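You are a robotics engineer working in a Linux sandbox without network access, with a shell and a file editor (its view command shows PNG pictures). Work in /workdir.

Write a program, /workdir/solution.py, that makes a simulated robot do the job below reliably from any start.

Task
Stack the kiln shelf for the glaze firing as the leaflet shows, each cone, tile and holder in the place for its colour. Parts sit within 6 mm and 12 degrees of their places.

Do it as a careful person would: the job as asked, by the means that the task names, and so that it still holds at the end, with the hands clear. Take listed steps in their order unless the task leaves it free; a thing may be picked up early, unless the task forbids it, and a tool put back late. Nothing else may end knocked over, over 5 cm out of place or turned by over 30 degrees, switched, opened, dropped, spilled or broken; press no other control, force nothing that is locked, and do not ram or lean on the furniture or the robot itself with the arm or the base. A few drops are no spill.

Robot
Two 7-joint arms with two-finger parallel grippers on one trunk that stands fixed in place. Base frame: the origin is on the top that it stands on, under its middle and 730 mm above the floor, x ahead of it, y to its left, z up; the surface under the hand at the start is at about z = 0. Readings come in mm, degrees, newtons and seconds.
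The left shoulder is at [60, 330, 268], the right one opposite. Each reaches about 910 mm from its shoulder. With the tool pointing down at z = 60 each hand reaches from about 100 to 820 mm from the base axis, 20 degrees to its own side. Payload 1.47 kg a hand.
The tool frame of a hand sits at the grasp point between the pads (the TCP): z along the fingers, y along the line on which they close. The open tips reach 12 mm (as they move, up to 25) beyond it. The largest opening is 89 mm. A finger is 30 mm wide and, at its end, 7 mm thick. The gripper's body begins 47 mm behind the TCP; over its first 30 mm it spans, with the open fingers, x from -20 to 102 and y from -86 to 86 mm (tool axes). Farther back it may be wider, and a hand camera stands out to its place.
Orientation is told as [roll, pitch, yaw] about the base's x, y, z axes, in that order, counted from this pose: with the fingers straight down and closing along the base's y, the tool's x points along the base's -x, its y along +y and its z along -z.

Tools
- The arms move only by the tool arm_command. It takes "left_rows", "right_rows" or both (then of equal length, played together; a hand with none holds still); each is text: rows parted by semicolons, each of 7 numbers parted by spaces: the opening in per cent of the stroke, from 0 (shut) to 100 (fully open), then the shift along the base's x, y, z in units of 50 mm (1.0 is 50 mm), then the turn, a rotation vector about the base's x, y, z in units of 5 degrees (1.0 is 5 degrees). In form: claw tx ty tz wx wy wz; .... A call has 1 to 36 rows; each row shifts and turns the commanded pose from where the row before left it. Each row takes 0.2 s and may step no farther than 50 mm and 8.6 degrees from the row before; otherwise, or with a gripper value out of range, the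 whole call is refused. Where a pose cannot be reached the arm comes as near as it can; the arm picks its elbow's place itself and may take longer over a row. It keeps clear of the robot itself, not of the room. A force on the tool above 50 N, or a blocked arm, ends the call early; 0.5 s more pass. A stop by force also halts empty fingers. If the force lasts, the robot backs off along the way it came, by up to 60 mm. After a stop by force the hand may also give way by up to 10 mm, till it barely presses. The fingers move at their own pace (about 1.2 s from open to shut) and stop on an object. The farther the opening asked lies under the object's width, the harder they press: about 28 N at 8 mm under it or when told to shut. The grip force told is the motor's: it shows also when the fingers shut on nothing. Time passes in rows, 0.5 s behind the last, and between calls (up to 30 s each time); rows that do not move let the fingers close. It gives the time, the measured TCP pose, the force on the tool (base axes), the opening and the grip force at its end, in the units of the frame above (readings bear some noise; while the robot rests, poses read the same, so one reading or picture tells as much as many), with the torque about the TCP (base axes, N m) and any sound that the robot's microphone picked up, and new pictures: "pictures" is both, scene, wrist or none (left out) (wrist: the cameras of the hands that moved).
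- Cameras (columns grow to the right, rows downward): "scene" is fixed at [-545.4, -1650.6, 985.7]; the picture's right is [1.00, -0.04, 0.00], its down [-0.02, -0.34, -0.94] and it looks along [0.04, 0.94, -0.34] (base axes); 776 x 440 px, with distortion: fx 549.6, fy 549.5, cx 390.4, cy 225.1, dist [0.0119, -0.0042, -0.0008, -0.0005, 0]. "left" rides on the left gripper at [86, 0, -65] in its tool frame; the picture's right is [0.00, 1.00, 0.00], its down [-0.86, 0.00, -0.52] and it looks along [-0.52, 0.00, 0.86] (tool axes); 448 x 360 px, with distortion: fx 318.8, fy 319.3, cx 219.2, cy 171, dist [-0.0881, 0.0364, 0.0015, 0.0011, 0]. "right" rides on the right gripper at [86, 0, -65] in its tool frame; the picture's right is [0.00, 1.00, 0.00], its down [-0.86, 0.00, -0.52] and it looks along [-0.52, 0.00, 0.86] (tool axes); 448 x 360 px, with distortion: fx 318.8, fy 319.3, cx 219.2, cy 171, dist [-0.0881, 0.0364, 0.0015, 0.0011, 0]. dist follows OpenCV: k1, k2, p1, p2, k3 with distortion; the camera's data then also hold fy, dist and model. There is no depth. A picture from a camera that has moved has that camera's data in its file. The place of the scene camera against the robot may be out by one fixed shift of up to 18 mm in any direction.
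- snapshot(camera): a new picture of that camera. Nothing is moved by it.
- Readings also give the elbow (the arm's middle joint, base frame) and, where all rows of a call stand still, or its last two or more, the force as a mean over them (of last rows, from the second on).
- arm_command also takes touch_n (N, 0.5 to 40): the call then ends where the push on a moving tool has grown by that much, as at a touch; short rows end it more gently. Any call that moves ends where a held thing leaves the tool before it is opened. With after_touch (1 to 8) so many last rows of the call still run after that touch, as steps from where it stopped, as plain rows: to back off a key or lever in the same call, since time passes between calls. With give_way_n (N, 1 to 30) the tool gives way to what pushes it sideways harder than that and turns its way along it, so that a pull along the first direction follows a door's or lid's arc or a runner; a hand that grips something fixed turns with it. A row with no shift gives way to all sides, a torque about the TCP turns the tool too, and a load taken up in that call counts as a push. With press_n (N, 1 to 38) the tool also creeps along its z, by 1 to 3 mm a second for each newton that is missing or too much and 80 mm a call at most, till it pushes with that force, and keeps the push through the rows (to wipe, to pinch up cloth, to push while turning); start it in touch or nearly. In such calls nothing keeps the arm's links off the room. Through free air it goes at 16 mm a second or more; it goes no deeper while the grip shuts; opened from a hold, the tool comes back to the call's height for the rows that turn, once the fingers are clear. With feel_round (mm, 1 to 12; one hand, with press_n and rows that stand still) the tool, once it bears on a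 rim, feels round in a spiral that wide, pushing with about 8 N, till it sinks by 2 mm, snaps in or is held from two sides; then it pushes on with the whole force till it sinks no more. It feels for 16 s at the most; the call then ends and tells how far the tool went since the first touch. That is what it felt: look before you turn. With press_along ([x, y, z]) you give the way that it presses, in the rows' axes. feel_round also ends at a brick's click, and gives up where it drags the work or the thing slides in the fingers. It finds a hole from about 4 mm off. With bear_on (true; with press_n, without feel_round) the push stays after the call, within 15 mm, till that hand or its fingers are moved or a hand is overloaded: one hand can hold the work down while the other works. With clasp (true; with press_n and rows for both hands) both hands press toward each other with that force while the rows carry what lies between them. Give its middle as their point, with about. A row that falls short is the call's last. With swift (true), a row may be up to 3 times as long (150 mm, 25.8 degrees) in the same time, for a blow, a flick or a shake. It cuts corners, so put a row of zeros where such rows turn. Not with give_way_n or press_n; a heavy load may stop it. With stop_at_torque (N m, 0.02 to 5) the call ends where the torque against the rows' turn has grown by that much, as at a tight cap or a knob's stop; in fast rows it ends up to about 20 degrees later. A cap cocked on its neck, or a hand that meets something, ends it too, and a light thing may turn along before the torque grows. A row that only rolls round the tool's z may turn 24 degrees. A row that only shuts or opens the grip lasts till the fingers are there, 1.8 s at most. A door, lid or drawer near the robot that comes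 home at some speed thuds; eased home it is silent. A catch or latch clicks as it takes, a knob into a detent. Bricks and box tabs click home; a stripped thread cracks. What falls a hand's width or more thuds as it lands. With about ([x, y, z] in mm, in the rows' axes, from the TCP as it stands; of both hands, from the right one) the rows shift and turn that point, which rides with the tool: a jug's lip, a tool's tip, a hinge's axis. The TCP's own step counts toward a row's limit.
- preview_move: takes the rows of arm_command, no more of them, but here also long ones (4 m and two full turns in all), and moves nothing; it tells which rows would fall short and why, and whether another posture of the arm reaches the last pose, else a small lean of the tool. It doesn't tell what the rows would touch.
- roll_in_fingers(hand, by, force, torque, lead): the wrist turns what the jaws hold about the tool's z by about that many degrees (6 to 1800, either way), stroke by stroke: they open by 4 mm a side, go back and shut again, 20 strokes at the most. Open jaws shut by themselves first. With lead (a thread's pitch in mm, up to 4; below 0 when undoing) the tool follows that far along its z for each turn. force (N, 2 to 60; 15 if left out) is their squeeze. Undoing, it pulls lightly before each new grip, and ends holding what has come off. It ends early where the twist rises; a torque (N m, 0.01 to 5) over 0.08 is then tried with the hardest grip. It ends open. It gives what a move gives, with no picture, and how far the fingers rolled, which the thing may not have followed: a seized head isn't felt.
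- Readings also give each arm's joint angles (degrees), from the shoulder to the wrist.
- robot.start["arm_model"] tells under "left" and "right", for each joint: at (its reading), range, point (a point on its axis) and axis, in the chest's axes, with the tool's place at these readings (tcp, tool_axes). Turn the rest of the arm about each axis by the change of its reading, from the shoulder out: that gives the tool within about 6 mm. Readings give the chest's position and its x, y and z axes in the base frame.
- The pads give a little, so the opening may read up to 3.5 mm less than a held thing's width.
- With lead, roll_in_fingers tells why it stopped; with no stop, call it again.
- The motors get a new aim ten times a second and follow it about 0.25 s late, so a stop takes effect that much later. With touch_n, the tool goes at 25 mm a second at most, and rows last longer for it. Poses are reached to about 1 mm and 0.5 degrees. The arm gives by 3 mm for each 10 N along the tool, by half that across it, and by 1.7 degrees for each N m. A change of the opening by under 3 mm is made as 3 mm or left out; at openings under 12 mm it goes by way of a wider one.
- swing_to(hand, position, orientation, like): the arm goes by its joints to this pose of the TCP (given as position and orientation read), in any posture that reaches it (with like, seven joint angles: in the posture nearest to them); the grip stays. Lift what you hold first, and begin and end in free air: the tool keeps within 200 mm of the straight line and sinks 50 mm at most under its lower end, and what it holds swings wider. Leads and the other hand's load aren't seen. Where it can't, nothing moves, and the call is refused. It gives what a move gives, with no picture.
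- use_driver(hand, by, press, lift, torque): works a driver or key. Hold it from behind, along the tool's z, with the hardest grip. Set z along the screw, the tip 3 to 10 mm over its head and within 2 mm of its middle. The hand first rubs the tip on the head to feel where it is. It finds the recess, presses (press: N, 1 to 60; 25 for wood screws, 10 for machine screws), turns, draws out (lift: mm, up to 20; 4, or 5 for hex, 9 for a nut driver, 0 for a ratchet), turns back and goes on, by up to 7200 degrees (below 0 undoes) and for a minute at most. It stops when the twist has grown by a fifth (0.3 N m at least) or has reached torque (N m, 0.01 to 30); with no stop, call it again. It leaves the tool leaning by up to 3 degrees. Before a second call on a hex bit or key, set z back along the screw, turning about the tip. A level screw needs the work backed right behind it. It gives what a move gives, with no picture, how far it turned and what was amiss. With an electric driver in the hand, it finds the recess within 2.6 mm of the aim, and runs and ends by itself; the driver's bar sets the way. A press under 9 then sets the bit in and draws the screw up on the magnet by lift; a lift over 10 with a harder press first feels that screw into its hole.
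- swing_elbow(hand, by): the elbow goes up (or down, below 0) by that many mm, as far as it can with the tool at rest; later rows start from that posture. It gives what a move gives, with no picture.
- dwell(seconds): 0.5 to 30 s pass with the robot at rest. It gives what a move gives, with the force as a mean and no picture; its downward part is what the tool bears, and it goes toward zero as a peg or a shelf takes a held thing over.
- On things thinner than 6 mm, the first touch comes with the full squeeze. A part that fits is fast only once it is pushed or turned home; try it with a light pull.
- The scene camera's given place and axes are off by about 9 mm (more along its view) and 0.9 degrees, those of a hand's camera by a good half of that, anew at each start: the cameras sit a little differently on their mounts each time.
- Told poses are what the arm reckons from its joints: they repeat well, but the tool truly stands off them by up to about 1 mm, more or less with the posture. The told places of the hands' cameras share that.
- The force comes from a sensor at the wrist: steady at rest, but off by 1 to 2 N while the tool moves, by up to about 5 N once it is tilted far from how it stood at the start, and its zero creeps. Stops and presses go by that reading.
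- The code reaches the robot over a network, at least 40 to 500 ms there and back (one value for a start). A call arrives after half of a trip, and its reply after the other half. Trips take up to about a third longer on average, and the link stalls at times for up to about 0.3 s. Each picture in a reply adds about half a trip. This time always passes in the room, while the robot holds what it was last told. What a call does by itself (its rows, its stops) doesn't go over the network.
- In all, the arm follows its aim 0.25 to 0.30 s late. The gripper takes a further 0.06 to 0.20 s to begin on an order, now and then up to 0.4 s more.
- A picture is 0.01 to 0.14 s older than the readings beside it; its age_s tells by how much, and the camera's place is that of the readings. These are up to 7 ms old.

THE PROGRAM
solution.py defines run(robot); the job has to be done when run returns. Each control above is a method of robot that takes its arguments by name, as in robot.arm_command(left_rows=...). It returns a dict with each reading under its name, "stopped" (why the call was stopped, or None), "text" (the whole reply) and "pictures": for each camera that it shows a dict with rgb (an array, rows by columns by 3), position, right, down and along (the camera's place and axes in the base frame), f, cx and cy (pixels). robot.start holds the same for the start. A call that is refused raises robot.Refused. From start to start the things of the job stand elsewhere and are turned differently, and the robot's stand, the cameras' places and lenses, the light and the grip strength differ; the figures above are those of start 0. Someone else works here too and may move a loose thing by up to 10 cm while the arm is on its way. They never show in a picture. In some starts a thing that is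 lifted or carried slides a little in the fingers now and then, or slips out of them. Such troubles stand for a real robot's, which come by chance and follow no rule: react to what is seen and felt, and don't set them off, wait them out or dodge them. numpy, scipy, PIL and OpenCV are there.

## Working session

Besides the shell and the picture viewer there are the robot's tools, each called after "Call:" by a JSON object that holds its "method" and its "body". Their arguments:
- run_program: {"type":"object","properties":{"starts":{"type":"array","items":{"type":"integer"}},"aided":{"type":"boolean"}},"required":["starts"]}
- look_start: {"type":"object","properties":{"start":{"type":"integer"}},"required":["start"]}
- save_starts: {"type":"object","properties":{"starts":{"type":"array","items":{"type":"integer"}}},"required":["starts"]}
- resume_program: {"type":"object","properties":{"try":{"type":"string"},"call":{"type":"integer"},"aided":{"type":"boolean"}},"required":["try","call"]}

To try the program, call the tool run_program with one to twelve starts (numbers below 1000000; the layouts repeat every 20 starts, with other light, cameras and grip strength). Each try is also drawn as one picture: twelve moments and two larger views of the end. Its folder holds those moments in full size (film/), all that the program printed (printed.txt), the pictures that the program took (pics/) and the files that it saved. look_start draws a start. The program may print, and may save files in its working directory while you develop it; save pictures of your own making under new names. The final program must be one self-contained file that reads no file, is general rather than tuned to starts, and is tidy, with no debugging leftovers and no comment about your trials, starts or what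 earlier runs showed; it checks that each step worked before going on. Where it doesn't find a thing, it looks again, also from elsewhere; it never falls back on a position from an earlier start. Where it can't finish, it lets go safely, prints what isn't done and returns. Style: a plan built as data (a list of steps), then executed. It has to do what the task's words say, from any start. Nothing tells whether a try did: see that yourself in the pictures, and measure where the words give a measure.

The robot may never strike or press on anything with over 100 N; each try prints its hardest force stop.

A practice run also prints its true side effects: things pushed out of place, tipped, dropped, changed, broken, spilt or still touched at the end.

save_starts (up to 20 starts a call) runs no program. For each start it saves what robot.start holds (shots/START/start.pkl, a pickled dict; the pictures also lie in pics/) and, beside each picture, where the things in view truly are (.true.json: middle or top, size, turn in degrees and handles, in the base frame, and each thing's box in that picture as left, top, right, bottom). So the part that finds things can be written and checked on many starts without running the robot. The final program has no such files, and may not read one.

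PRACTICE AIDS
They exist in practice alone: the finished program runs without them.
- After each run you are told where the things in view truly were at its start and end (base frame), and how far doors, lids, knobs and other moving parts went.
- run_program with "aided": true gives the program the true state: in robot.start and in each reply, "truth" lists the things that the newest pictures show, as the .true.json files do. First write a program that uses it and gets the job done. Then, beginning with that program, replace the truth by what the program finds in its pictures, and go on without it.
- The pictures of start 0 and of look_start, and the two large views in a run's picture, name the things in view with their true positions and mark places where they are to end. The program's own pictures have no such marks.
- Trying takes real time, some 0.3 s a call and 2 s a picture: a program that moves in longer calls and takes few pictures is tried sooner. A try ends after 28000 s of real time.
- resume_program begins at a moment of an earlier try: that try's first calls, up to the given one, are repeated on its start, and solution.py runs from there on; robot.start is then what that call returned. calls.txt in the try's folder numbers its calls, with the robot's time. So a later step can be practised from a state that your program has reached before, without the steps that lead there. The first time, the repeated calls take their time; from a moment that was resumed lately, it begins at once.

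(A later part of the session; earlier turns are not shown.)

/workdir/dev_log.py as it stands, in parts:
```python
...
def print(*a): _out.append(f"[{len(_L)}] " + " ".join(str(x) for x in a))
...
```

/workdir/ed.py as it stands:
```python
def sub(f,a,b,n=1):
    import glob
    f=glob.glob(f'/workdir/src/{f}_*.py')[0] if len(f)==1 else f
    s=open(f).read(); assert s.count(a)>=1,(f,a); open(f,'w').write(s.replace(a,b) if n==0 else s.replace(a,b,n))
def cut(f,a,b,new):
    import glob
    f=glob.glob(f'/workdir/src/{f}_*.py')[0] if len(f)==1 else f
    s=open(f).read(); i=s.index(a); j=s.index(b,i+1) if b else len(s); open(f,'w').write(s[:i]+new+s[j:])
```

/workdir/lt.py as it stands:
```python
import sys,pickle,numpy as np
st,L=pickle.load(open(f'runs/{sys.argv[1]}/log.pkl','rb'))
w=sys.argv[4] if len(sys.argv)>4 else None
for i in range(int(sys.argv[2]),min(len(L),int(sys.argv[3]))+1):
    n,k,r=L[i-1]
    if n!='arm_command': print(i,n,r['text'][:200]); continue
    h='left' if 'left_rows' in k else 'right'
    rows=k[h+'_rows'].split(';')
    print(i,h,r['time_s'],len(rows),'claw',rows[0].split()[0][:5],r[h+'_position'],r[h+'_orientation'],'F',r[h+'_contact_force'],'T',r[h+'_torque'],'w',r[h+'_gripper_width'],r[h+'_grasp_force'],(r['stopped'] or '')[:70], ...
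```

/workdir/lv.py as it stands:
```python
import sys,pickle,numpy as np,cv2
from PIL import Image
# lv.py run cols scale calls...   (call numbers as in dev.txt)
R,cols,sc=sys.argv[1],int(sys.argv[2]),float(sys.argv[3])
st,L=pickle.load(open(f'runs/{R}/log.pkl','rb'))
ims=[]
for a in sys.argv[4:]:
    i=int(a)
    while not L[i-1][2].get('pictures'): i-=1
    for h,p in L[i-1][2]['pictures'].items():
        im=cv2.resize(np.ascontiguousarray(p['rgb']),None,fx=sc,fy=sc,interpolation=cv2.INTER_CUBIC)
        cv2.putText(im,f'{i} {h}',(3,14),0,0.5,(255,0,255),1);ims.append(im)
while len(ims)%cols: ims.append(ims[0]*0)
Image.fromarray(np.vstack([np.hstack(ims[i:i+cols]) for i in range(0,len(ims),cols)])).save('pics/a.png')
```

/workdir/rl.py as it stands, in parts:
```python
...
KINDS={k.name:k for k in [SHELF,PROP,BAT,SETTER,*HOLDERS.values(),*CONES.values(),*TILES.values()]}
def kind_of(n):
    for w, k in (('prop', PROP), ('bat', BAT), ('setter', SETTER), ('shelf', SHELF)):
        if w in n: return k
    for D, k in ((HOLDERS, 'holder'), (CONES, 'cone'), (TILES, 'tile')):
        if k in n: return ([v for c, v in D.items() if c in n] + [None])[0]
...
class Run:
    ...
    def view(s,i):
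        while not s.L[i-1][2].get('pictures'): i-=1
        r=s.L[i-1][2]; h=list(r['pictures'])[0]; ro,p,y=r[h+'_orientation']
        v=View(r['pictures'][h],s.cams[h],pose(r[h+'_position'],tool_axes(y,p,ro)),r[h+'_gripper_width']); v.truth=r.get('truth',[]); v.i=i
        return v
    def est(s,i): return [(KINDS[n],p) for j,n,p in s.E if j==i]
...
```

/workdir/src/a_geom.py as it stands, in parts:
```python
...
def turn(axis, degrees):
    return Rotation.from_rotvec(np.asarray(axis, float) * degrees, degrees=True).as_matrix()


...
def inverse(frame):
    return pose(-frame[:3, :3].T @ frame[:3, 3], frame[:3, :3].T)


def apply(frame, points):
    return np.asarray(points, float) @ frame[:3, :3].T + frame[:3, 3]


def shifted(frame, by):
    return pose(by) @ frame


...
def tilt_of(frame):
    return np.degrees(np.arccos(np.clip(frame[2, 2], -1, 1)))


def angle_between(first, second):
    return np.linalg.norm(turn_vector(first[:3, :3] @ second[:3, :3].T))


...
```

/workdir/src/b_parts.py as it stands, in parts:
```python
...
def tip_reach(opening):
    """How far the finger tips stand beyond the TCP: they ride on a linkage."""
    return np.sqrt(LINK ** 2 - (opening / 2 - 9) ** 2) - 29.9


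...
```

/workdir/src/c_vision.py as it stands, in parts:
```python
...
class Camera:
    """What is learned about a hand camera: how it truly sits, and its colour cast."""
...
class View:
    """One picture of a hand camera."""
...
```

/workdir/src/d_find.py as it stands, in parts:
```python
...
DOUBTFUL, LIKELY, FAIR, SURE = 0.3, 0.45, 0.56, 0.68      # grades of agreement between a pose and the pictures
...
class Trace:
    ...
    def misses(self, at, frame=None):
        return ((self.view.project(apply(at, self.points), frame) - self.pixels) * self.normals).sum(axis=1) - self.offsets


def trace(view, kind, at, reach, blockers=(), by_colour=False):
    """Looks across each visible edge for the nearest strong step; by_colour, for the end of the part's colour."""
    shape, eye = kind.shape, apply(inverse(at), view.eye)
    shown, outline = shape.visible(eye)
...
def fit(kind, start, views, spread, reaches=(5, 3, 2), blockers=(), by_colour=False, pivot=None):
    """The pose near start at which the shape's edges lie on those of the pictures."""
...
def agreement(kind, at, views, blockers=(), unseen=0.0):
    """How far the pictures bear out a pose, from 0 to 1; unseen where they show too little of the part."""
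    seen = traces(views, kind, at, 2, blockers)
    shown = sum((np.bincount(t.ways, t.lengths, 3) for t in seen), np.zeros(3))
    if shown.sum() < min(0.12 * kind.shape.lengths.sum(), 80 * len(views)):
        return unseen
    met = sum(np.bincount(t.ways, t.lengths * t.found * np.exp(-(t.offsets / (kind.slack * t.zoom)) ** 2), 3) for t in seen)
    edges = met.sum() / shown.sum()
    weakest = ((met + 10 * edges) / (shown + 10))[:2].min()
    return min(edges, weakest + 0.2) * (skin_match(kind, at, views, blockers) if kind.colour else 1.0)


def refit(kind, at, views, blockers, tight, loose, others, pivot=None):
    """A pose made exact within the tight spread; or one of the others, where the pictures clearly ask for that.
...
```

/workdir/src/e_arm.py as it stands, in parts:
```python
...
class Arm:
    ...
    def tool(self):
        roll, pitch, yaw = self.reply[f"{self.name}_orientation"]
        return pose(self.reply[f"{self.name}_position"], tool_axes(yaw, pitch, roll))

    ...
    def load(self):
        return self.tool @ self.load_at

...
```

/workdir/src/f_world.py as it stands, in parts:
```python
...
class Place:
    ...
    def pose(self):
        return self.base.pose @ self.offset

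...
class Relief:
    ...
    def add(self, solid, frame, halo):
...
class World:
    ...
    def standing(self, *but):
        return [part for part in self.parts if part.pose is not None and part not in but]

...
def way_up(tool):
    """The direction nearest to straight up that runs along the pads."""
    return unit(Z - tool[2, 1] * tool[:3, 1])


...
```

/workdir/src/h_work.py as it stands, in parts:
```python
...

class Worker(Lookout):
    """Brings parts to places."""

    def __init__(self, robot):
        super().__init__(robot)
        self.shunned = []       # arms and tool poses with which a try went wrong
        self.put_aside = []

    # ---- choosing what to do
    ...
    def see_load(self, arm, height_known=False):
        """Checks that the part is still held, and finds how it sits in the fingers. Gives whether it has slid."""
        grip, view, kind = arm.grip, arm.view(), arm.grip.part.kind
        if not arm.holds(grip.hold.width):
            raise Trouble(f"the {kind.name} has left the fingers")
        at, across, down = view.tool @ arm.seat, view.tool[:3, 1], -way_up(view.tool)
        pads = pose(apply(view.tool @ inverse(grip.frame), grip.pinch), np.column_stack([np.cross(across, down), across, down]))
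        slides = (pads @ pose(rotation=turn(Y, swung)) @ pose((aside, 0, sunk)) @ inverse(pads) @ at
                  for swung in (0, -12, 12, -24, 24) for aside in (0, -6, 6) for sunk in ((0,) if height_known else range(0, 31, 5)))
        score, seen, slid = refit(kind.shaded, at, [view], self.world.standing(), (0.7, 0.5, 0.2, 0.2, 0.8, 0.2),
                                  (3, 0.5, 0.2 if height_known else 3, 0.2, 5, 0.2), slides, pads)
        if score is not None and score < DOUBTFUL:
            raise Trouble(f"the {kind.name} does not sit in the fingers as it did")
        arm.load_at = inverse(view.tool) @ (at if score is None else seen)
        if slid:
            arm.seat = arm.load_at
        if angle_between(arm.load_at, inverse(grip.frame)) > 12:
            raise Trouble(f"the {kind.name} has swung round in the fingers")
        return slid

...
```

View /workdir/pics/a.png

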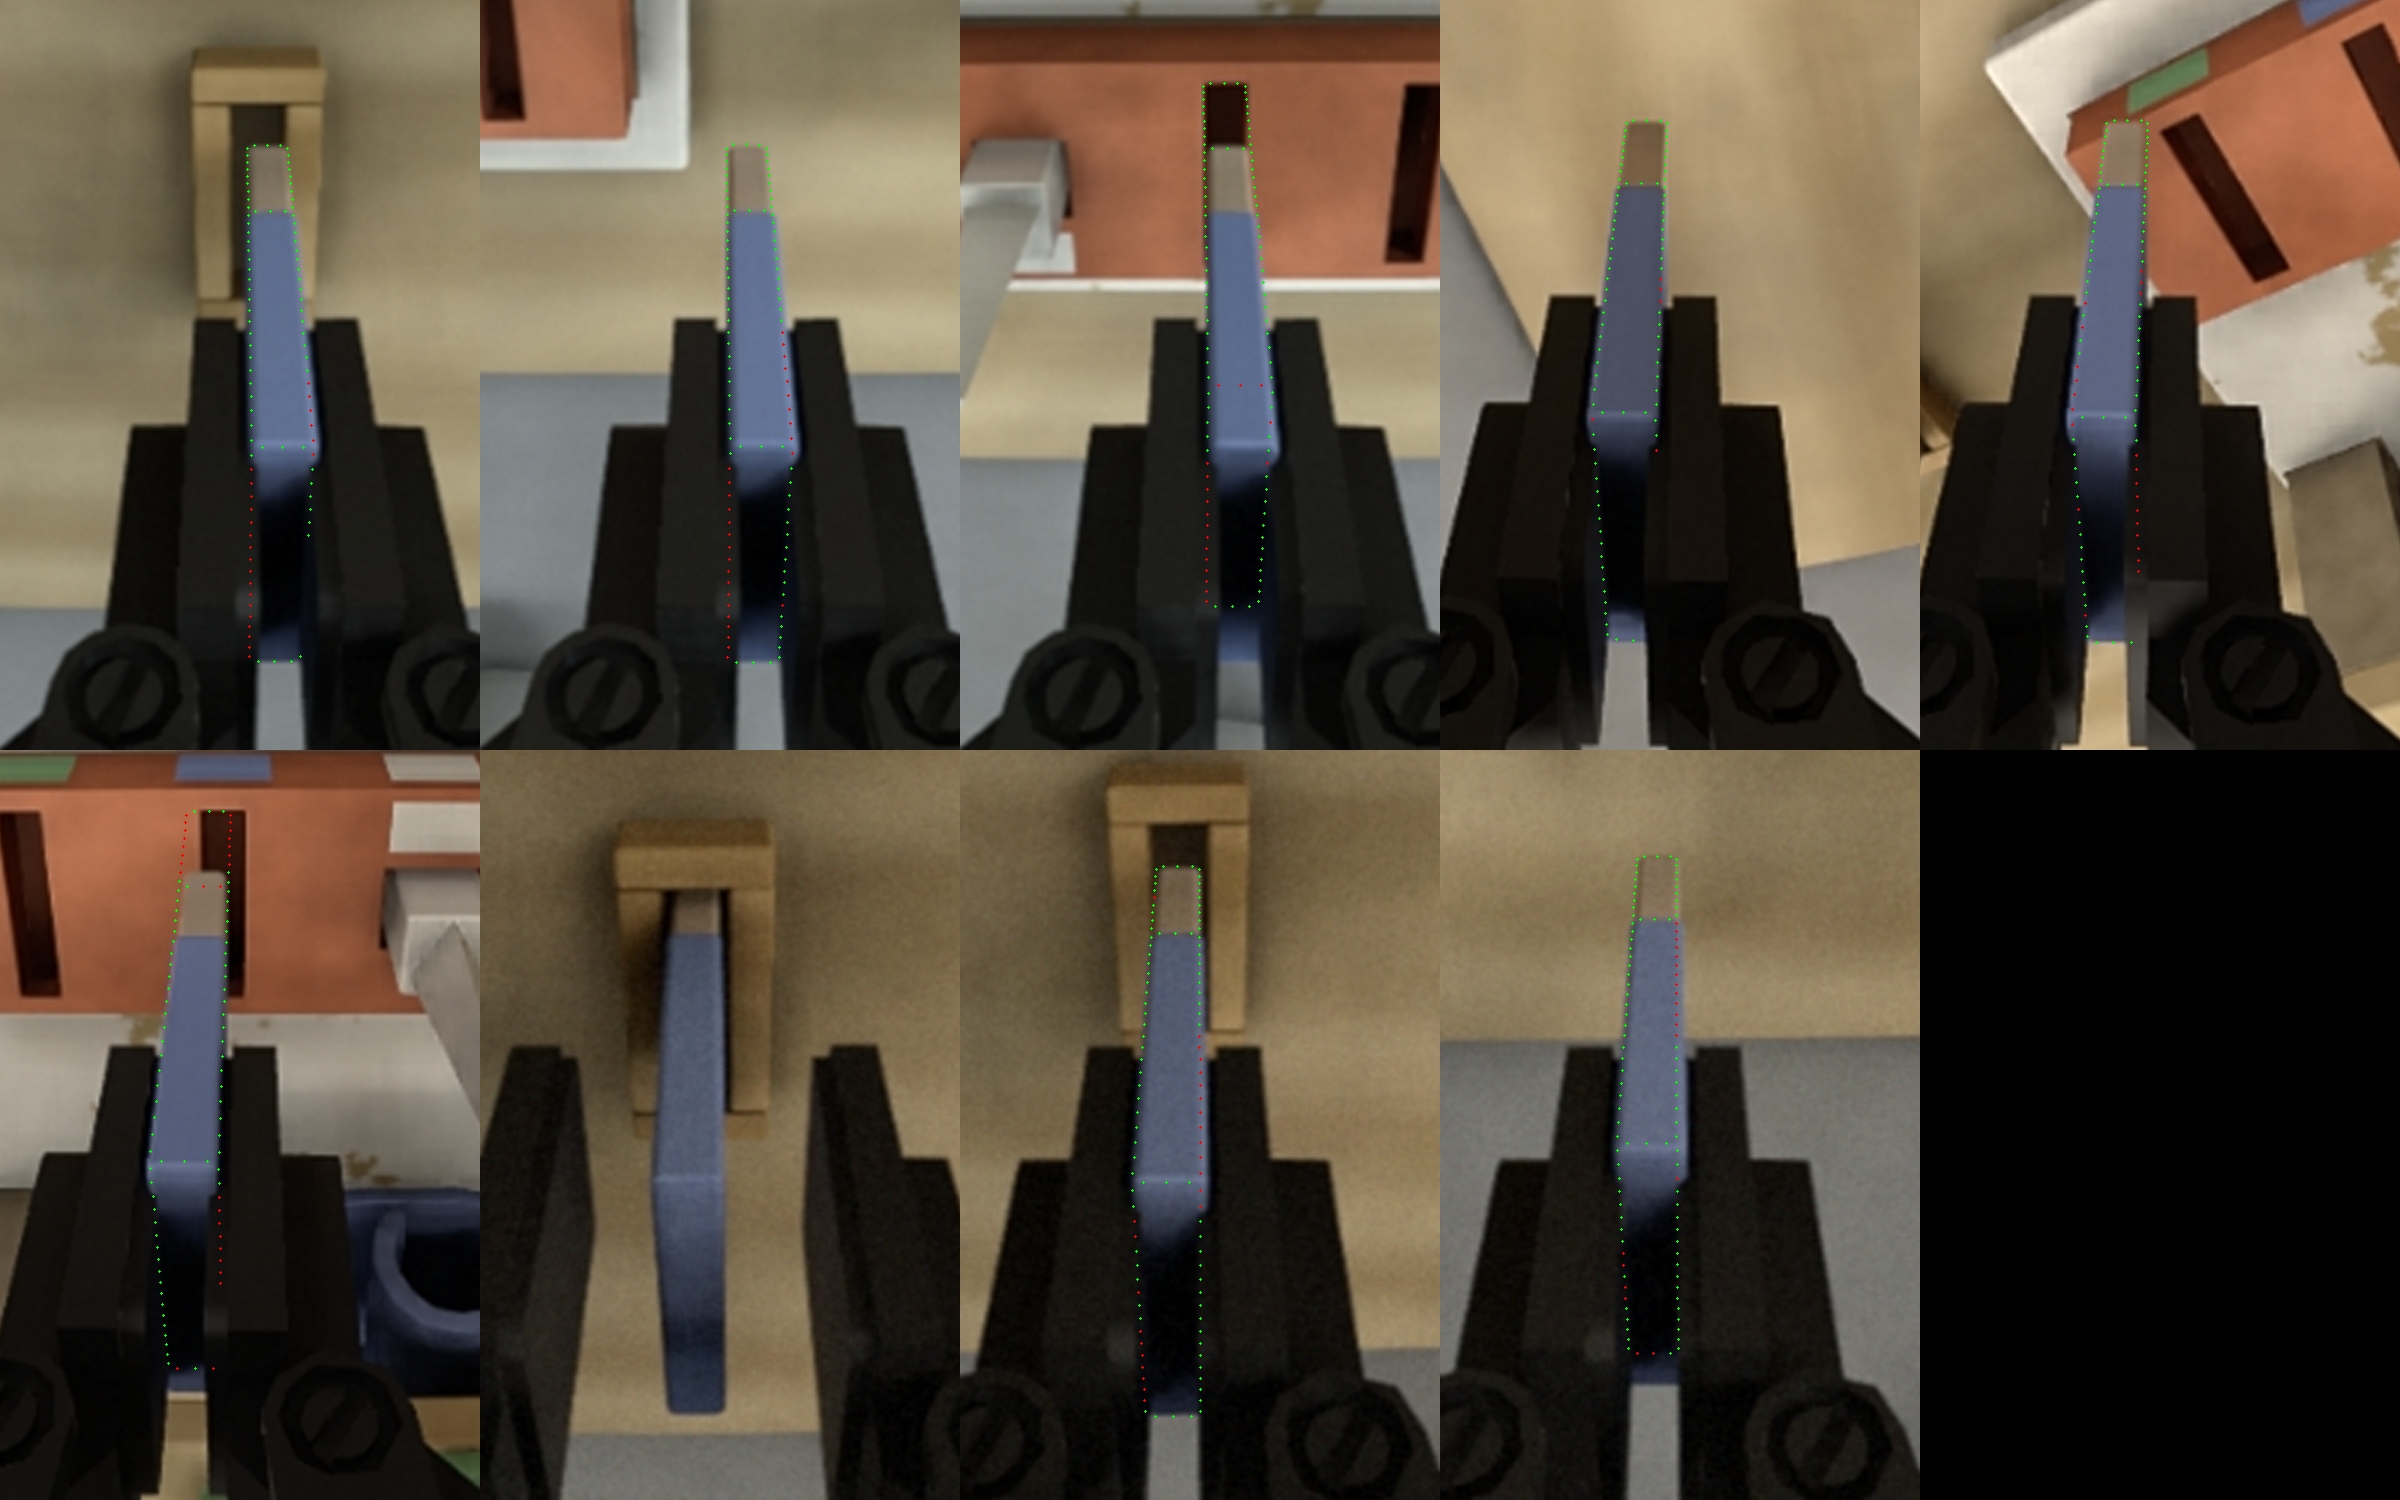

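```bash
cd /workdir && python lt.py 023_start1000 123 129 setter; python lt.py 023_start1010 120 126 setter; grep -n "GRIP setter" runs/023_start10{00,10}/dev.txt; python lt.py 023_start1004 218 229 "blue glaze"; sed -n '/^\[21[5-9]\]/p;/^\[22[0-8]\]/p' runs/023_start1004/dev.txt; python lv.py 023_start1000 2 1.2 125 128; cp pics/a.png pics/b.png;  python lv.py 023_start1010 2 1.2 122 125; python -c "
from PIL import Image; import numpy as np
Image.fromarray(np.vstack([np.array(Image.open('pics/b.png')),np.array(Image.open('pics/a.png'))])).save('pics/a.png')"
```

```text
123 swing_to time_s: 354.2
left_position: [299.6, 450.1, 329.7]
left_orientation: [0.1, -0.1, 149.9]
left_contact_force: [0.2, 0.1, -0.1]
left_torque: [-0.02, 0.03, 0.01]
left_gripper_width: 88.8
left_grasp_force:
124 preview_move every row is in reach
125 left 357.9 12 claw 100.0 [215.0, 178.4, 176.8] [-0.1, 0.0, 94.2] F [0.2, 0.0, -0.2] T [-0.01, 0.03, 0.01] w 88.8 0.0  [([212.0, 205.0, 21.0], -86.0, 0)]
126 left 359.8 1 claw 73.11 [215.2, 178.4, 177.0] [-0.1, 0.0, 94.3] F [0.2, 0.0, -0.1] T [-0.01, 0.03, 0.01] w 64.8 0.1  []
127 left 361.6 3 claw 73.11 [213.7, 203.5, 68.3] [0.0, 0.0, 94.3] F [0.2, -0.1, -0.1] T [0.01, 0.05, 0.01] w 64.8 0.0  []
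128 left 362.8 8 claw 73.11 [213.7, 204.0, 65.8] [-0.1, 0.0, 94.3] F [0.3, 0.0, 0.0] T [-0.01, 0.05, 0.01] w 64.8 0.1  [([212.0, 205.0, 21.0], -86.0, 0)]
129 left 364.4 3 claw 73.11 [213.6, 204.1, 96.9] [-0.1, 0.1, 94.3] F [0.2, 0.1, -0.3] T [-0.02, 0.04, 0.0] w 64.8 0.1  []
120 swing_to time_s: 331.4
left_position: [299.4, 450.4, 330.1]
left_orientation: [0.0, 0.1, 150.1]
left_contact_force: [-1.1, 0.3, -0.7]
left_torque: [-0.03, -0.17, -0.01]
left_gripper_width: 88.4
left_grasp_forc
121 preview_move every row is in reach
122 left 334.7 12 claw 100.0 [237.4, 191.3, 176.3] [-0.2, 0.1, 133.3] F [-1.1, 0.1, -0.8] T [-0.01, -0.18, 0.0] w 88.8 0.0  [([220.0, 211.0, 21.0], -47.0, 0)]
123 left 336.3 1 claw 73.11 [237.5, 191.4, 176.3] [-0.2, 0.2, 133.3] F [-1.1, 0.2, -0.8] T [-0.02, -0.18, 0.0] w 64.8 0.1  []
124 left 338.0 3 claw 73.11 [219.6, 210.8, 67.9] [-0.2, 0.0, 133.3] F [-1.2, 0.4, -1.0] T [-0.06, -0.18, 0.0] w 64.3 0.0  []
125 left 338.9 7 claw 73.11 [219.6, 210.8, 67.8] [-0.2, 0.2, 133.3] F [-1.0, 0.3, -0.8] T [-0.04, -0.16, 0.0] w 64.8 0.0  [([220.0, 211.0, 21.0], -47.0, 0)]
126 left 340.3 3 claw 73.11 [219.8, 211.4, 97.2] [-0.2, 0.2, 133.3] F [-1.3, 0.4, -1.4] T [-0.06, -0.2, -0.01] w 64.8 0.1  []
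runs/023_start1000/dev.txt:80:[124] GRIP setter left w 45 yaw 94 90 lean 0 0 to [299.  25.  24.] open 65.0 65.0 cost 4.7 cpu 18
runs/023_start1000/dev.txt:85:[141] GRIP setter right w 45 yaw -86 -90 lean 15 15 to [299.  25.  24.] open 65.0 65.0 cost 4.8 cpu 19
runs/023_start1010/dev.txt:79:[121] GRIP setter left w 45 yaw 133 90 lean 0 0 to [298.  25.  24.] open 65.0 65.0 cost 4.3 cpu 17
runs/023_start1010/dev.txt:84:[140] GRIP setter right w 45 yaw -47 -90 lean 30 30 to [298.  25.  24.] open 65.0 65.0 cost 8.5 cpu 19
218 right 677.3 10 claw 0.000 [306.5, 21.5, 122.6] [0.2, 0.5, -67.8] F [-0.7, -0.1, -0.2] T [0.0, -0.1, 0.0] w 5.9 27.0  [([299.0, 95.0, 61.0], -90.0, 0)]
219 right 680.4 9 claw 0.000 [302.4, 45.2, 122.9] [0.1, 0.4, -28.9] F [-0.5, 0.1, -0.2] T [-0.01, -0.08, 0.0] w 5.9 26.4  [([299.0, 95.0, 61.0], -90.0, 0)]
220 right 683.2 8 claw 0.000 [298.2, 62.5, 123.3] [0.1, 0.7, 0.2] F [-0.6, -0.2, -0.6] T [0.02, -0.09, 0.0] w 5.9 26.8  [([299.0, 95.0, 61.0], -90.0, 0)]
221 right 685.9 7 claw 0.000 [298.0, 61.5, 106.6] [0.2, 0.1, 0.1] F [-0.5, 0.1, 0.0] T [-0.02, -0.07, 0.0] w 5.9 26.8  [([299.0, 95.0, 61.0], -90.0, 0)]
222 right 688.2 22 claw 0.000 [297.6, 61.7, 102.4] [0.2, 0.1, 0.1] F [-0.6, -0.2, 0.5] T [-0.05, -0.07, 0.01] w 5.9 26.6 stopped in row 5 (right hand): the force on the tool changed by as muc [([299.0, 95.0, 61.0], -90.0, 0)]
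223 right 706.8 1 claw 0.000 [297.6, 62.2, 91.9] [0.2, -0.4, 0.1] F [1.9, -0.9, 4.7] T [-0.04, -0.08, 0.02] w 5.9 26.8  [([299.0, 100.0, 61.0], -90.0, 8)]
224 right 709.0 1 claw 22.49 [297.4, 62.2, 91.9] [0.2, -0.4, 0.1] F [-0.3, 0.0, -0.2] T [-0.01, -0.05, 0.0] w 20.1 0.1  []
225 right 710.5 2 claw 22.49 [295.3, 61.0, 110.3] [0.5, 0.0, 0.1] F [-0.8, -0.1, -0.3] T [0.01, -0.12, 0.01] w 20.1 0.1  []
226 right 712.7 6 claw 100.0 [280.0, 62.6, 205.8] [-0.2, 8.0, -0.9] F [-0.5, -0.1, -0.1] T [0.01, -0.07, 0.0] w 88.8 0.0  [([299.0, 100.0, 61.0], -90.0, 8)]
227 right 716.9 15 claw 100.0 [298.8, 80.9, 205.9] [-0.4, 8.0, -91.2] F [-1.0, 0.3, -0.2] T [-0.06, -0.14, -0.02] w 88.8 0.1  [([299.0, 100.0, 61.0], -90.0, 8)]
228 right 722.3 18 claw 100.0 [299.3, -449.4, 330.4] [-0.5, 0.0, -150.0] F [-0.9, 0.3, 0.1] T [-0.05, -0.13, 0.0] w 88.8 0.0  []
229 swing_to time_s: 726.6
left_position: [299.3, 450.2, 330.7]
left_orientation: [0.2, -0.3, 149.8]
left_contact_force: [0.5, -0.1, 0.1]
left_torque: [0.02, 0.08, -0.02]
left_gripper_width: 88.8
left_grasp_force:
[216]   load 0.67 w 5.9 [-1.  -0.2 -0.2] 0.1 err [-1.1  0.5  0.3] 0.3 tilt 0/0
[217]   load 0.66 w 5.9 [-0.8 -0.2 -0.2] -0.0 err [ 0.1  0.3 -0.4] 0.1 tilt 0/0
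[218]   load 0.62 w 5.9 [ 0.   0.1 -0.2] -0.6 err [-0.3  0.5 -0.5] 0.2 tilt 0/0
[219]   load 0.64 w 5.9 [-0.6  0.3 -0.2] -0.1 err [-0.1  0.3 -0.2] 0.1 tilt 0/0
[220]   load 0.62 w 5.9 [-0.8  0.3 -0.2] 0.0 err [0.6 0.9 0.3] 0.2 tilt 1/1
[220]   load 0.62 w 5.9 [-0.8  0.3 -0.2] 0.0 err [0.6 0.9 0.3] 0.2 tilt 1/1
[221]   load 0.62 w 5.9 [-0.7  0.4 -0.2] -0.0 err [-0.3 -0.  -0.4] 0.1 tilt 0/0
[223]   feel ['the right tool went since the first touch: [-0.4, 0.2, 0.0]'] None
[223]   let go [ 0.6  1.3 -0.1]
[227]   confirm green tile True 0.77 err [ 0.1  0.5 -0. ] -0.1 tilt 0/0
[227]   load shelf 0.8 err [-0.3  0.6  0. ] 0.0 tilt 0/0
[227]   review blue tile False 0.11 err [-0.5 -5.3 -0. ] 0.2 tilt 0/8
```

View /workdir/pics/a.png

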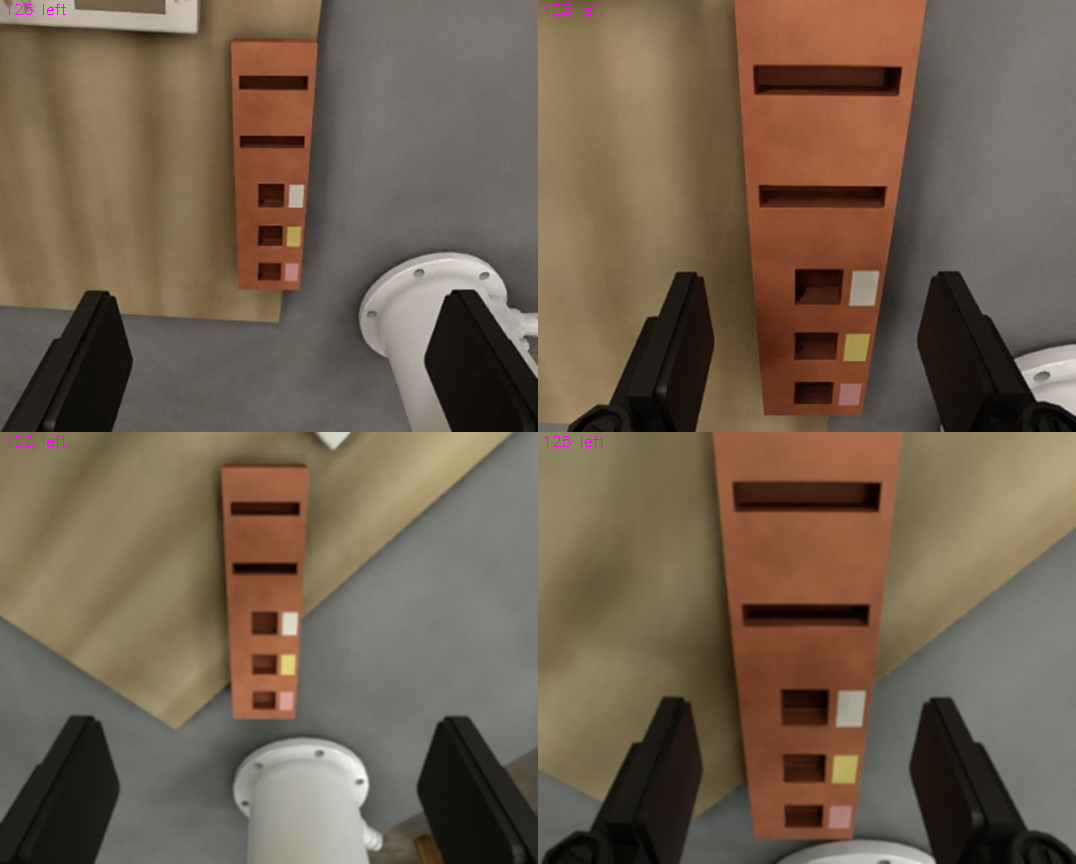

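```bash
cd /workdir && python - <<'E'
import pickle
st,L=pickle.load(open('runs/023_start1000/log.pkl','rb'))
for i in (124,127,128): print(i,{k:v for k,v in L[i-1][1].items()},L[i-1][2]['text'][:900],'\n')
st,L=pickle.load(open('runs/023_start1010/log.pkl','rb'))
for i in (125,): print(i,L[i-1][2]['text'][:900],'\n')
st,L=pickle.load(open('runs/023_start1004/log.pkl','rb'))
for i in (223,): print(i,L[i-1][2]['text'][:1200],'\n')
E
python lv.py 023_start1004 3 1.2 221 222 223
```

```text
124 {'left_rows': '100.00000 -0.56455 -1.81386 -1.02264 0.00092 -0.00940 -3.70997;100.00000 -0.56455 -1.81386 -1.02264 -0.00212 -0.00920 -3.70997;100.00000 -0.56455 -1.81386 -1.02264 -0.00494 -0.00805 -3.70997;100.00000 -0.03932 0.52886 -2.76774 0.00000 0.00000 0.00000;100.00000 0.00000 0.00000 0.80000 0.00000 0.00000 0.00000;100.00000 0.86454 -1.79438 0.32000 -0.00002 -0.00003 -0.42217;100.00000 0.86454 -1.79438 0.32000 -0.00002 -0.00003 -0.42217;100.00000 0.00000 0.00000 -1.20000 0.00000 0.00000 0.00000;100.00000 0.00000 0.00000 1.80000 0.00000 0.00000 0.00000'} every row is in reach 

127 {'left_rows': '73.11586 -0.01120 0.17295 -0.72324 -0.00000 -0.00000 -0.02243;73.11586 -0.01120 0.17295 -0.72324 -0.00000 -0.00000 -0.02243;73.11586 -0.01120 0.17295 -0.72324 -0.00000 -0.00000 -0.02243'} time_s: 361.6
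left_position: [213.7, 203.5, 68.3]
left_orientation: [0.0, 0.0, 94.3]
left_contact_force: [0.2, -0.1, -0.1]
left_torque: [0.01, 0.05, 0.01]
left_gripper_width: 64.8
left_grasp_force: 0.0
left_joint angles: [26.3, -45.2, 21.7, 180.8, 21.9, 44.5, -59.8]
left_elbow: [-103.9, 390.1, 508.9]
right_position: [299.9, -450.2, 329.8]
right_orientation: [0.0, 0.3, -150.1]
right_contact_force: [1.2, 0.2, -0.2]
right_torque: [-0.03, 0.18, -0.01]
right_gripper_width: 88.8
right_grasp_force: 0.0
right_joint angles: [-19.6, -41.8, -4.9, 135.4, -3.0, 86.1, -52.9]
right_elbow: [-89.0, -281.9, 521.0]
left joints allow a turn about the tool's z of: [120.0, -10.0]
chest position: [-0.1, -0.1, 267.9]
chest axes: [[1.0, 0.0, 0.0], [0.0, 1.0, 0.0], [0.0, 0.0, 1.0]]
head pan, tilt: [8.4, 60.2] 

128 {'left_rows': '73.11586 -0.00026 0.00031 -0.08593 -0.00000 0.00000 0.00000;73.11586 -0.00026 0.00031 -0.08593 0.00000 0.00000 0.00000;73.11586 -0.00026 0.00031 -0.08593 0.00000 0.00000 0.00000;73.11586 -0.00026 0.00031 -0.08593 0.00000 0.00000 0.00000;73.11586 -0.00026 0.00031 -0.08593 0.00000 0.00000 0.00000;73.11586 -0.00026 0.00031 -0.08593 0.00000 0.00000 0.00000;73.11586 -0.00026 0.00031 -0.08593 0.00000 0.00000 0.00000;73.11586 0.00000 0.00000 0.00000 0.00000 0.00000 0.00000', 'touch_n': 3, 'pictures': 'wrist'} time_s: 362.8
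left_position: [213.7, 204.0, 65.8]
left_orientation: [-0.1, 0.0, 94.3]
left_contact_force: [0.3, 0.0, 0.0]
left_torque: [-0.01, 0.05, 0.01]
left_gripper_width: 64.8
left_grasp_force: 0.1
left_joint angles: [24.9, -45.1, 23.9, 181.0, 24.3, 44.1, -61.3]
left_elbow: [-106.1, 383.9, 509.1]
left hand out of reach, approached as far as the arm can: row 2 (row 2: the arm would meet the robot's body; short by 4.0 mm and 0.0 degrees)
right_position: [299.9, -450.3, 329.8]
right_orientation: [0.0, 0.3, -150.1]
right_contact_force: [1.2, 0.3, -0.3]
right_torque: [-0.05, 0.18, -0.01]
right_gripper_width: 88.8
right_grasp_force: 0.1
right_joint angles: [-19.6, -41.8, -4.9, 135.4, -3.0, 86.1, -52.9]
right_elbow: [-89.0, -281.9, 521.0]
left joints allow a turn about the tool's z of: [120.0, 0.0]
chest position: [-0.1, -0.1, 267.9]
chest axes: [[1.0, 0.0, 0.0], [0.0, 1.0, 0.0], [0.0, 0.0, 

125 time_s: 338.9
left_position: [219.6, 210.8, 67.8]
left_orientation: [-0.2, 0.2, 133.3]
left_contact_force: [-1.0, 0.3, -0.8]
left_torque: [-0.04, -0.16, 0.0]
left_gripper_width: 64.8
left_grasp_force: 0.0
left_joint angles: [21.6, -45.9, 25.0, 180.8, 25.2, 44.9, -25.5]
left_elbow: [-112.8, 374.9, 506.0]
left hand out of reach, approached as far as the arm can: row 1 (row 1: the arm would meet the robot's body; short by 5.0 mm and 0.0 degrees)
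right_position: [299.9, -449.6, 329.5]
right_orientation: [0.0, 0.2, -149.8]
right_contact_force: [0.0, -0.1, 0.3]
right_torque: [0.02, 0.01, 0.0]
right_gripper_width: 88.8
right_grasp_force: 0.0
right_joint angles: [-24.8, -41.6, -1.2, 135.5, -0.6, 86.0, -55.9]
right_elbow: [-82.1, -266.0, 522.0]
left joints allow a turn about the tool's z of: [160.0, 0.0]
chest position: [-0.1, -0.0, 267.9]
chest axes: [[1.0, 0.0, 0.0], [0.0, 1.0, 0.0], [0.0, 0.0, 

223 time_s: 706.8
left_position: [299.3, 450.2, 330.7]
left_orientation: [0.2, -0.3, 149.8]
left_contact_force: [0.3, -0.2, 0.0]
left_mean force: [0.35, -0.28, 0.05]
left_torque: [0.04, 0.06, -0.03]
left_gripper_width: 88.8
left_grasp_force: 0.1
left_joint angles: [-27.7, -41.3, 0.8, 135.0, 0.4, 86.6, -57.4]
left_elbow: [-76.0, 257.8, 523.1]
right_position: [297.6, 62.2, 91.9]
right_orientation: [0.2, -0.4, 0.1]
right_contact_force: [1.9, -0.9, 4.7]
right_mean force: [-0.44, -0.32, 5.41]
right_torque: [-0.04, -0.08, 0.02]
right_gripper_width: 5.9
right_grasp_force: 26.8
right_joint angles: [-8.8, 26.4, 69.9, 128.3, -35.0, 47.3, -96.0]
right_elbow: [212.0, -303.9, 523.1]
right joints allow a turn about the tool's z of: [290.0, -100.0]
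the right tool went since the first touch: [-0.4, 0.2, 0.0]
chest position: [0.1, 0.1, 267.9]
chest axes: [[1.0, 0.0, 0.0], [0.0, 1.0, 0.0], [0.0, 0.0, 1.0]] 
```

View /workdir/pics/a.png

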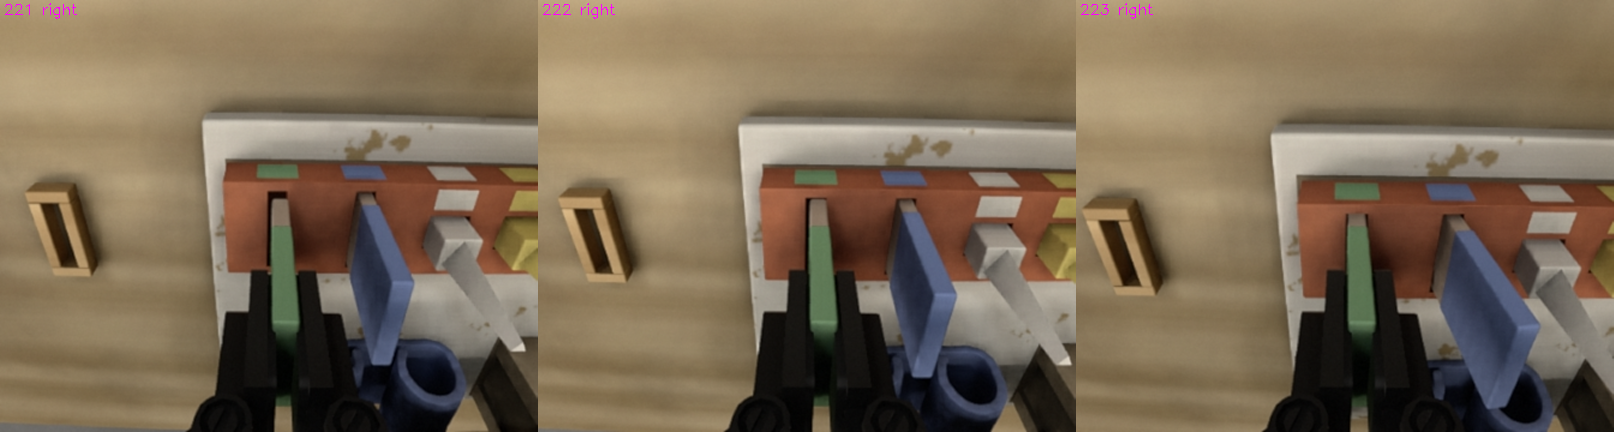

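```bash
cd /workdir && cat > t_seat_data.py <<'E'
from rl import *
import os,re
out=[]
for d in sorted(glob.glob('runs/02[0-9]_*'))+sorted(glob.glob('runs/019_*')):
    name=os.path.basename(d)
    if not os.path.exists(d+'/est.pkl'): continue
    R=Run(name); seen=set(); first={}
    for call,kn,at in R.E:
        if call in seen: continue
        n,k,r=R.L[call-1]
        if n!='arm_command' or not r.get('pictures'): continue
        h=list(r['pictures'])[0]
        if r[h+'_grasp_force']<8 or r[h+'_gripper_width']>80: first.pop(kn,None); continue
        v=R.view(call); kind=KINDS[kn]; seen.add(call)
        T=[t for t in v.truth if kind_of(t['name']) is kind]
        if not T: continue
        m=apply(at,kind.middle); t=min(T,key=lambda t:np.linalg.norm(m-t['centre']))
        e=np.linalg.norm(m-t['centre'])
        rel=inverse(v.tool)@at
        if kn not in first and e<1.8: first[kn]=rel
        if kn not in first: continue
        a=v.tool@first[kn]
        if np.linalg.norm(apply(a,kind.middle)-t['centre'])<1.8 and abs(tilt_of(a)-t['tilt'])<1.6:
            out.append((name,call,kn,first[kn],r['pictures'][h],R.cams[h].mount,R.cams[h].cast,v.tool,r[h+'_gripper_width']))
pickle.dump(out,open('seat.pkl','wb'))
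import collections; print(collections.Counter(o[2] for o in out))
E
python t_seat_data.py
```

```text
Counter({'yellow cone': 289, 'prop': 174, 'setter': 85, 'blue tile': 85, 'blue holder': 85, 'bat': 73, 'pink cone': 72, 'white cone': 65, 'green holder': 59, 'green tile': 45})
```

```bash
cd /workdir && python - <<'E'
from ed import *
cut('h',"        at, across, down = view.tool @ arm.seat,","        if score is not None and score < DOUBTFUL:","""        at = view.tool @ arm.seat
        score, seen, slid = fit_in_jaws(kind, at, apply(view.tool @ inverse(grip.frame), grip.pinch), view,
                                        self.world.standing(), height_known)
""")
sub('h','''class Worker(Lookout):''','''def fit_in_jaws(kind, at, pinch, view, blockers, height_known):
    """Refits a held part, which may have slid along the pads and swung between them."""
    across, down = view.tool[:3, 1], -way_up(view.tool)
    pads = pose(pinch, np.column_stack([np.cross(across, down), across, down]))
    slides = (pads @ pose(rotation=turn(Y, swung)) @ pose((aside, 0, sunk)) @ inverse(pads) @ at
              for swung in (0, -12, 12, -24, 24) for aside in (0, -6, 6) for sunk in ((0,) if height_known else range(0, 31, 5)))
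    return refit(kind.shaded, at, [view], blockers, (0.7, 0.5, 0.2, 0.2, 0.8, 0.2),
                 (3, 0.5, 0.2 if height_known else 3, 0.2, 5, 0.2), slides, pads)


class Worker(Lookout):''')
E
cat > t_seat.py <<'E'
from rl import *
import collections,multiprocessing as mp
D=pickle.load(open('seat.pkl','rb'))
want=sys.argv[1]; every=int(sys.argv[2])
def one(i):
    name,call,kn,rel,pic,mount,cast,tool,w=D[i]; kind=KINDS[kn]
    v=View(pic,Camera(mount,cast),tool,w); true=tool@rel
    pinch=apply(tool,(0,0,tip_reach(w)-8)); rng=np.random.default_rng(i); res=[]
    for s,sw in ((0,0),(3,0),(6,rng.uniform(-3,3)),(rng.uniform(8,22),rng.uniform(-8,8))):
        up=way_up(tool); P=pose(pinch)
        at=shifted(P@pose(rotation=turn(tool[:3,1],sw))@inverse(P)@true,s*up)
        score,seen,slid=fit_in_jaws(kind,at,pinch,v,(),False)
        if score is None: seen=at
        e=(seen-true)[:3,3]
        res.append((score or 0,slid,np.linalg.norm(e[:2]),abs(e[2]),angle_between(seen,true)))
    return res
idx=[i for i,d in enumerate(D) if any(x in d[2] for x in want.split(','))][::every]
t=time.time()
with mp.Pool(2) as p: R=np.array(p.map(one,idx))
for kn in sorted({D[i][2] for i in idx}):
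    m=np.array([D[i][2]==kn for i in idx]); r=R[m]
    print(f'{kn:13}',m.sum(),'| s0 min/med',r[:,0,0].min().round(2),np.median(r[:,0,0]).round(2),'false',int(r[:,0,1].sum()),*[f'| xy>2.5 {(r[:,k,2]>2.5).sum()} z>3.5 {(r[:,k,3]>3.5).sum()} a>4 {(r[:,k,4]>4).sum()} low {(r[:,k,0]<0.3).sum()}' for k in range(4)])
print('bad0',[(D[i][0],D[i][1]) for i,r in zip(idx,R) if r[0,2]>2.5][:10],round(time.time()-t))
pickle.dump((idx,R),open('seat_res.pkl','wb'))
E
export OMP_NUM_THREADS=1 OPENBLAS_NUM_THREADS=1; python t_seat.py tile 2; python t_seat.py cone,prop,bat,setter,holder 10
```

```text
blue tile     43 | s0 min/med 0.5 0.72 false 0 | xy>2.5 0 z>3.5 0 a>4 0 low 0 | xy>2.5 1 z>3.5 0 a>4 0 low 0 | xy>2.5 17 z>3.5 32 a>4 2 low 0 | xy>2.5 29 z>3.5 31 a>4 13 low 0
green tile    22 | s0 min/med 0.59 0.7 false 0 | xy>2.5 0 z>3.5 0 a>4 0 low 0 | xy>2.5 2 z>3.5 1 a>4 1 low 0 | xy>2.5 11 z>3.5 14 a>4 1 low 0 | xy>2.5 14 z>3.5 15 a>4 8 low 0
bad0 [] 44
bat           8 | s0 min/med 0.72 0.78 false 0 | xy>2.5 0 z>3.5 0 a>4 0 low 0 | xy>2.5 1 z>3.5 0 a>4 0 low 0 | xy>2.5 1 z>3.5 2 a>4 0 low 0 | xy>2.5 3 z>3.5 0 a>4 0 low 0
blue holder   9 | s0 min/med 0.63 0.76 false 0 | xy>2.5 0 z>3.5 0 a>4 0 low 0 | xy>2.5 0 z>3.5 0 a>4 0 low 0 | xy>2.5 2 z>3.5 4 a>4 2 low 0 | xy>2.5 2 z>3.5 2 a>4 4 low 0
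green holder  4 | s0 min/med 0.68 0.78 false 0 | xy>2.5 0 z>3.5 0 a>4 0 low 0 | xy>2.5 0 z>3.5 0 a>4 0 low 0 | xy>2.5 1 z>3.5 1 a>4 2 low 0 | xy>2.5 1 z>3.5 1 a>4 4 low 0
pink cone     9 | s0 min/med 0.76 0.84 false 0 | xy>2.5 0 z>3.5 0 a>4 0 low 0 | xy>2.5 0 z>3.5 0 a>4 0 low 0 | xy>2.5 1 z>3.5 2 a>4 0 low 0 | xy>2.5 2 z>3.5 2 a>4 1 low 0
prop          19 | s0 min/med 0.64 0.79 false 0 | xy>2.5 0 z>3.5 0 a>4 0 low 0 | xy>2.5 0 z>3.5 0 a>4 0 low 0 | xy>2.5 0 z>3.5 0 a>4 0 low 0 | xy>2.5 0 z>3.5 0 a>4 0 low 0
setter        10 | s0 min/med 0.92 0.95 false 0 | xy>2.5 0 z>3.5 0 a>4 0 low 0 | xy>2.5 0 z>3.5 0 a>4 0 low 0 | xy>2.5 0 z>3.5 0 a>4 0 low 0 | xy>2.5 0 z>3.5 0 a>4 0 low 0
white cone    6 | s0 min/med 0.65 0.78 false 0 | xy>2.5 0 z>3.5 0 a>4 0 low 0 | xy>2.5 0 z>3.5 0 a>4 0 low 0 | xy>2.5 0 z>3.5 0 a>4 0 low 0 | xy>2.5 0 z>3.5 2 a>4 1 low 0
yellow cone   26 | s0 min/med 0.72 0.83 false 0 | xy>2.5 0 z>3.5 0 a>4 0 low 0 | xy>2.5 0 z>3.5 0 a>4 0 low 0 | xy>2.5 0 z>3.5 4 a>4 0 low 0 | xy>2.5 4 z>3.5 2 a>4 1 low 0
bad0 [] 100
```

```bash
cd /workdir && python - <<'E'
from ed import *
cut('h','def fit_in_jaws(','class Worker(Lookout):','''def fit_in_jaws(kind, at, pinch, view, blockers, height_known):
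    """Refits a held part, which may have slid down between the pads and swung about them.

    Gives the agreement, the pose and whether it has slid. Edges across the picture count most, as a slide moves those.
    """
    across, down = view.tool[:3, 1], -way_up(view.tool)
    pads = pose(pinch, np.column_stack([np.cross(across, down), across, down]))

    def fitted(swung, sunk, spread):
        start = pads @ pose(rotation=turn(Y, swung)) @ pose(sunk * Z) @ inverse(pads) @ at
        moved = fit(kind.shaded, start, [view], spread, (4, 3, 2), blockers, pivot=pads)
        seen = trace(view, kind.shaded, moved, 2, blockers)
        weights = seen.lengths * (0.15 + np.abs(seen.normals[:, 1])) if seen else np.zeros(1)
        return (weights @ seen.met(kind) / (weights.sum() + 2) if seen else 0.0), moved

    score, near = fitted(0, 0, (0.7, 0.5, 0.3, 0.2, 0.8, 0.2))
    if score < SURE:
        slides = [fitted(swung, sunk, (0.7, 0.5, 0.3 if height_known else 3, 0.2, 3, 0.2))
                  for swung in (0, -8, 8, -16, 16, -24, 24) for sunk in ((0,) if height_known else range(0, 31, 4))]
        far_score, far = max(slides, key=lambda slide: slide[0] - angle_between(slide[1], at) / 100)
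        if far_score - angle_between(far, at) / 100 > max(score + 0.1, LIKELY):
            return far_score, far, True
    return score, near, False


''')
sub('d','''self.normals).sum(axis=1) - self.offsets
''','''self.normals).sum(axis=1) - self.offsets

    def met(self, kind):
        """How well each point lies on an edge of the picture, from 0 to 1."""
        return self.found * np.exp(-(self.offsets / (kind.slack * self.zoom)) ** 2)
''')
sub('d','t.lengths * t.found * np.exp(-(t.offsets / (kind.slack * t.zoom)) ** 2), 3)','t.lengths * t.met(kind), 3)')
E
export OMP_NUM_THREADS=1 OPENBLAS_NUM_THREADS=1; python t_seat.py tile 2; python t_seat.py cone,prop,bat,setter,holder 10
```

```text
blue tile     43 | s0 min/med 0.7 0.78 false 0 | xy>2.5 0 z>3.5 0 a>4 0 low 0 | xy>2.5 0 z>3.5 0 a>4 0 low 0 | xy>2.5 0 z>3.5 0 a>4 0 low 0 | xy>2.5 0 z>3.5 0 a>4 0 low 0
green tile    22 | s0 min/med 0.71 0.78 false 0 | xy>2.5 0 z>3.5 0 a>4 0 low 0 | xy>2.5 0 z>3.5 0 a>4 0 low 0 | xy>2.5 0 z>3.5 0 a>4 0 low 0 | xy>2.5 0 z>3.5 0 a>4 0 low 0
bad0 [] 34
bat           8 | s0 min/med 0.55 0.78 false 0 | xy>2.5 0 z>3.5 0 a>4 0 low 0 | xy>2.5 0 z>3.5 1 a>4 0 low 0 | xy>2.5 0 z>3.5 0 a>4 0 low 0 | xy>2.5 0 z>3.5 1 a>4 0 low 0
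blue holder   9 | s0 min/med 0.71 0.79 false 0 | xy>2.5 0 z>3.5 0 a>4 0 low 0 | xy>2.5 0 z>3.5 0 a>4 0 low 0 | xy>2.5 0 z>3.5 1 a>4 2 low 0 | xy>2.5 0 z>3.5 1 a>4 1 low 0
green holder  4 | s0 min/med 0.79 0.8 false 0 | xy>2.5 0 z>3.5 0 a>4 0 low 0 | xy>2.5 0 z>3.5 0 a>4 0 low 0 | xy>2.5 0 z>3.5 0 a>4 1 low 0 | xy>2.5 0 z>3.5 0 a>4 2 low 0
pink cone     9 | s0 min/med 0.77 0.83 false 0 | xy>2.5 0 z>3.5 0 a>4 0 low 0 | xy>2.5 0 z>3.5 0 a>4 0 low 0 | xy>2.5 0 z>3.5 0 a>4 0 low 0 | xy>2.5 0 z>3.5 0 a>4 0 low 0
prop          19 | s0 min/med 0.69 0.86 false 0 | xy>2.5 0 z>3.5 0 a>4 0 low 0 | xy>2.5 0 z>3.5 0 a>4 0 low 0 | xy>2.5 0 z>3.5 0 a>4 0 low 0 | xy>2.5 0 z>3.5 0 a>4 0 low 0
setter        10 | s0 min/med 0.93 0.95 false 0 | xy>2.5 0 z>3.5 0 a>4 0 low 0 | xy>2.5 0 z>3.5 0 a>4 0 low 0 | xy>2.5 0 z>3.5 0 a>4 0 low 0 | xy>2.5 0 z>3.5 0 a>4 0 low 0
white cone    6 | s0 min/med 0.49 0.76 false 0 | xy>2.5 0 z>3.5 0 a>4 0 low 0 | xy>2.5 0 z>3.5 0 a>4 0 low 0 | xy>2.5 0 z>3.5 0 a>4 0 low 0 | xy>2.5 0 z>3.5 1 a>4 0 low 0
yellow cone   26 | s0 min/med 0.76 0.84 false 0 | xy>2.5 0 z>3.5 0 a>4 0 low 0 | xy>2.5 0 z>3.5 0 a>4 0 low 0 | xy>2.5 0 z>3.5 0 a>4 0 low 0 | xy>2.5 0 z>3.5 0 a>4 1 low 0
bad0 [] 52
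```

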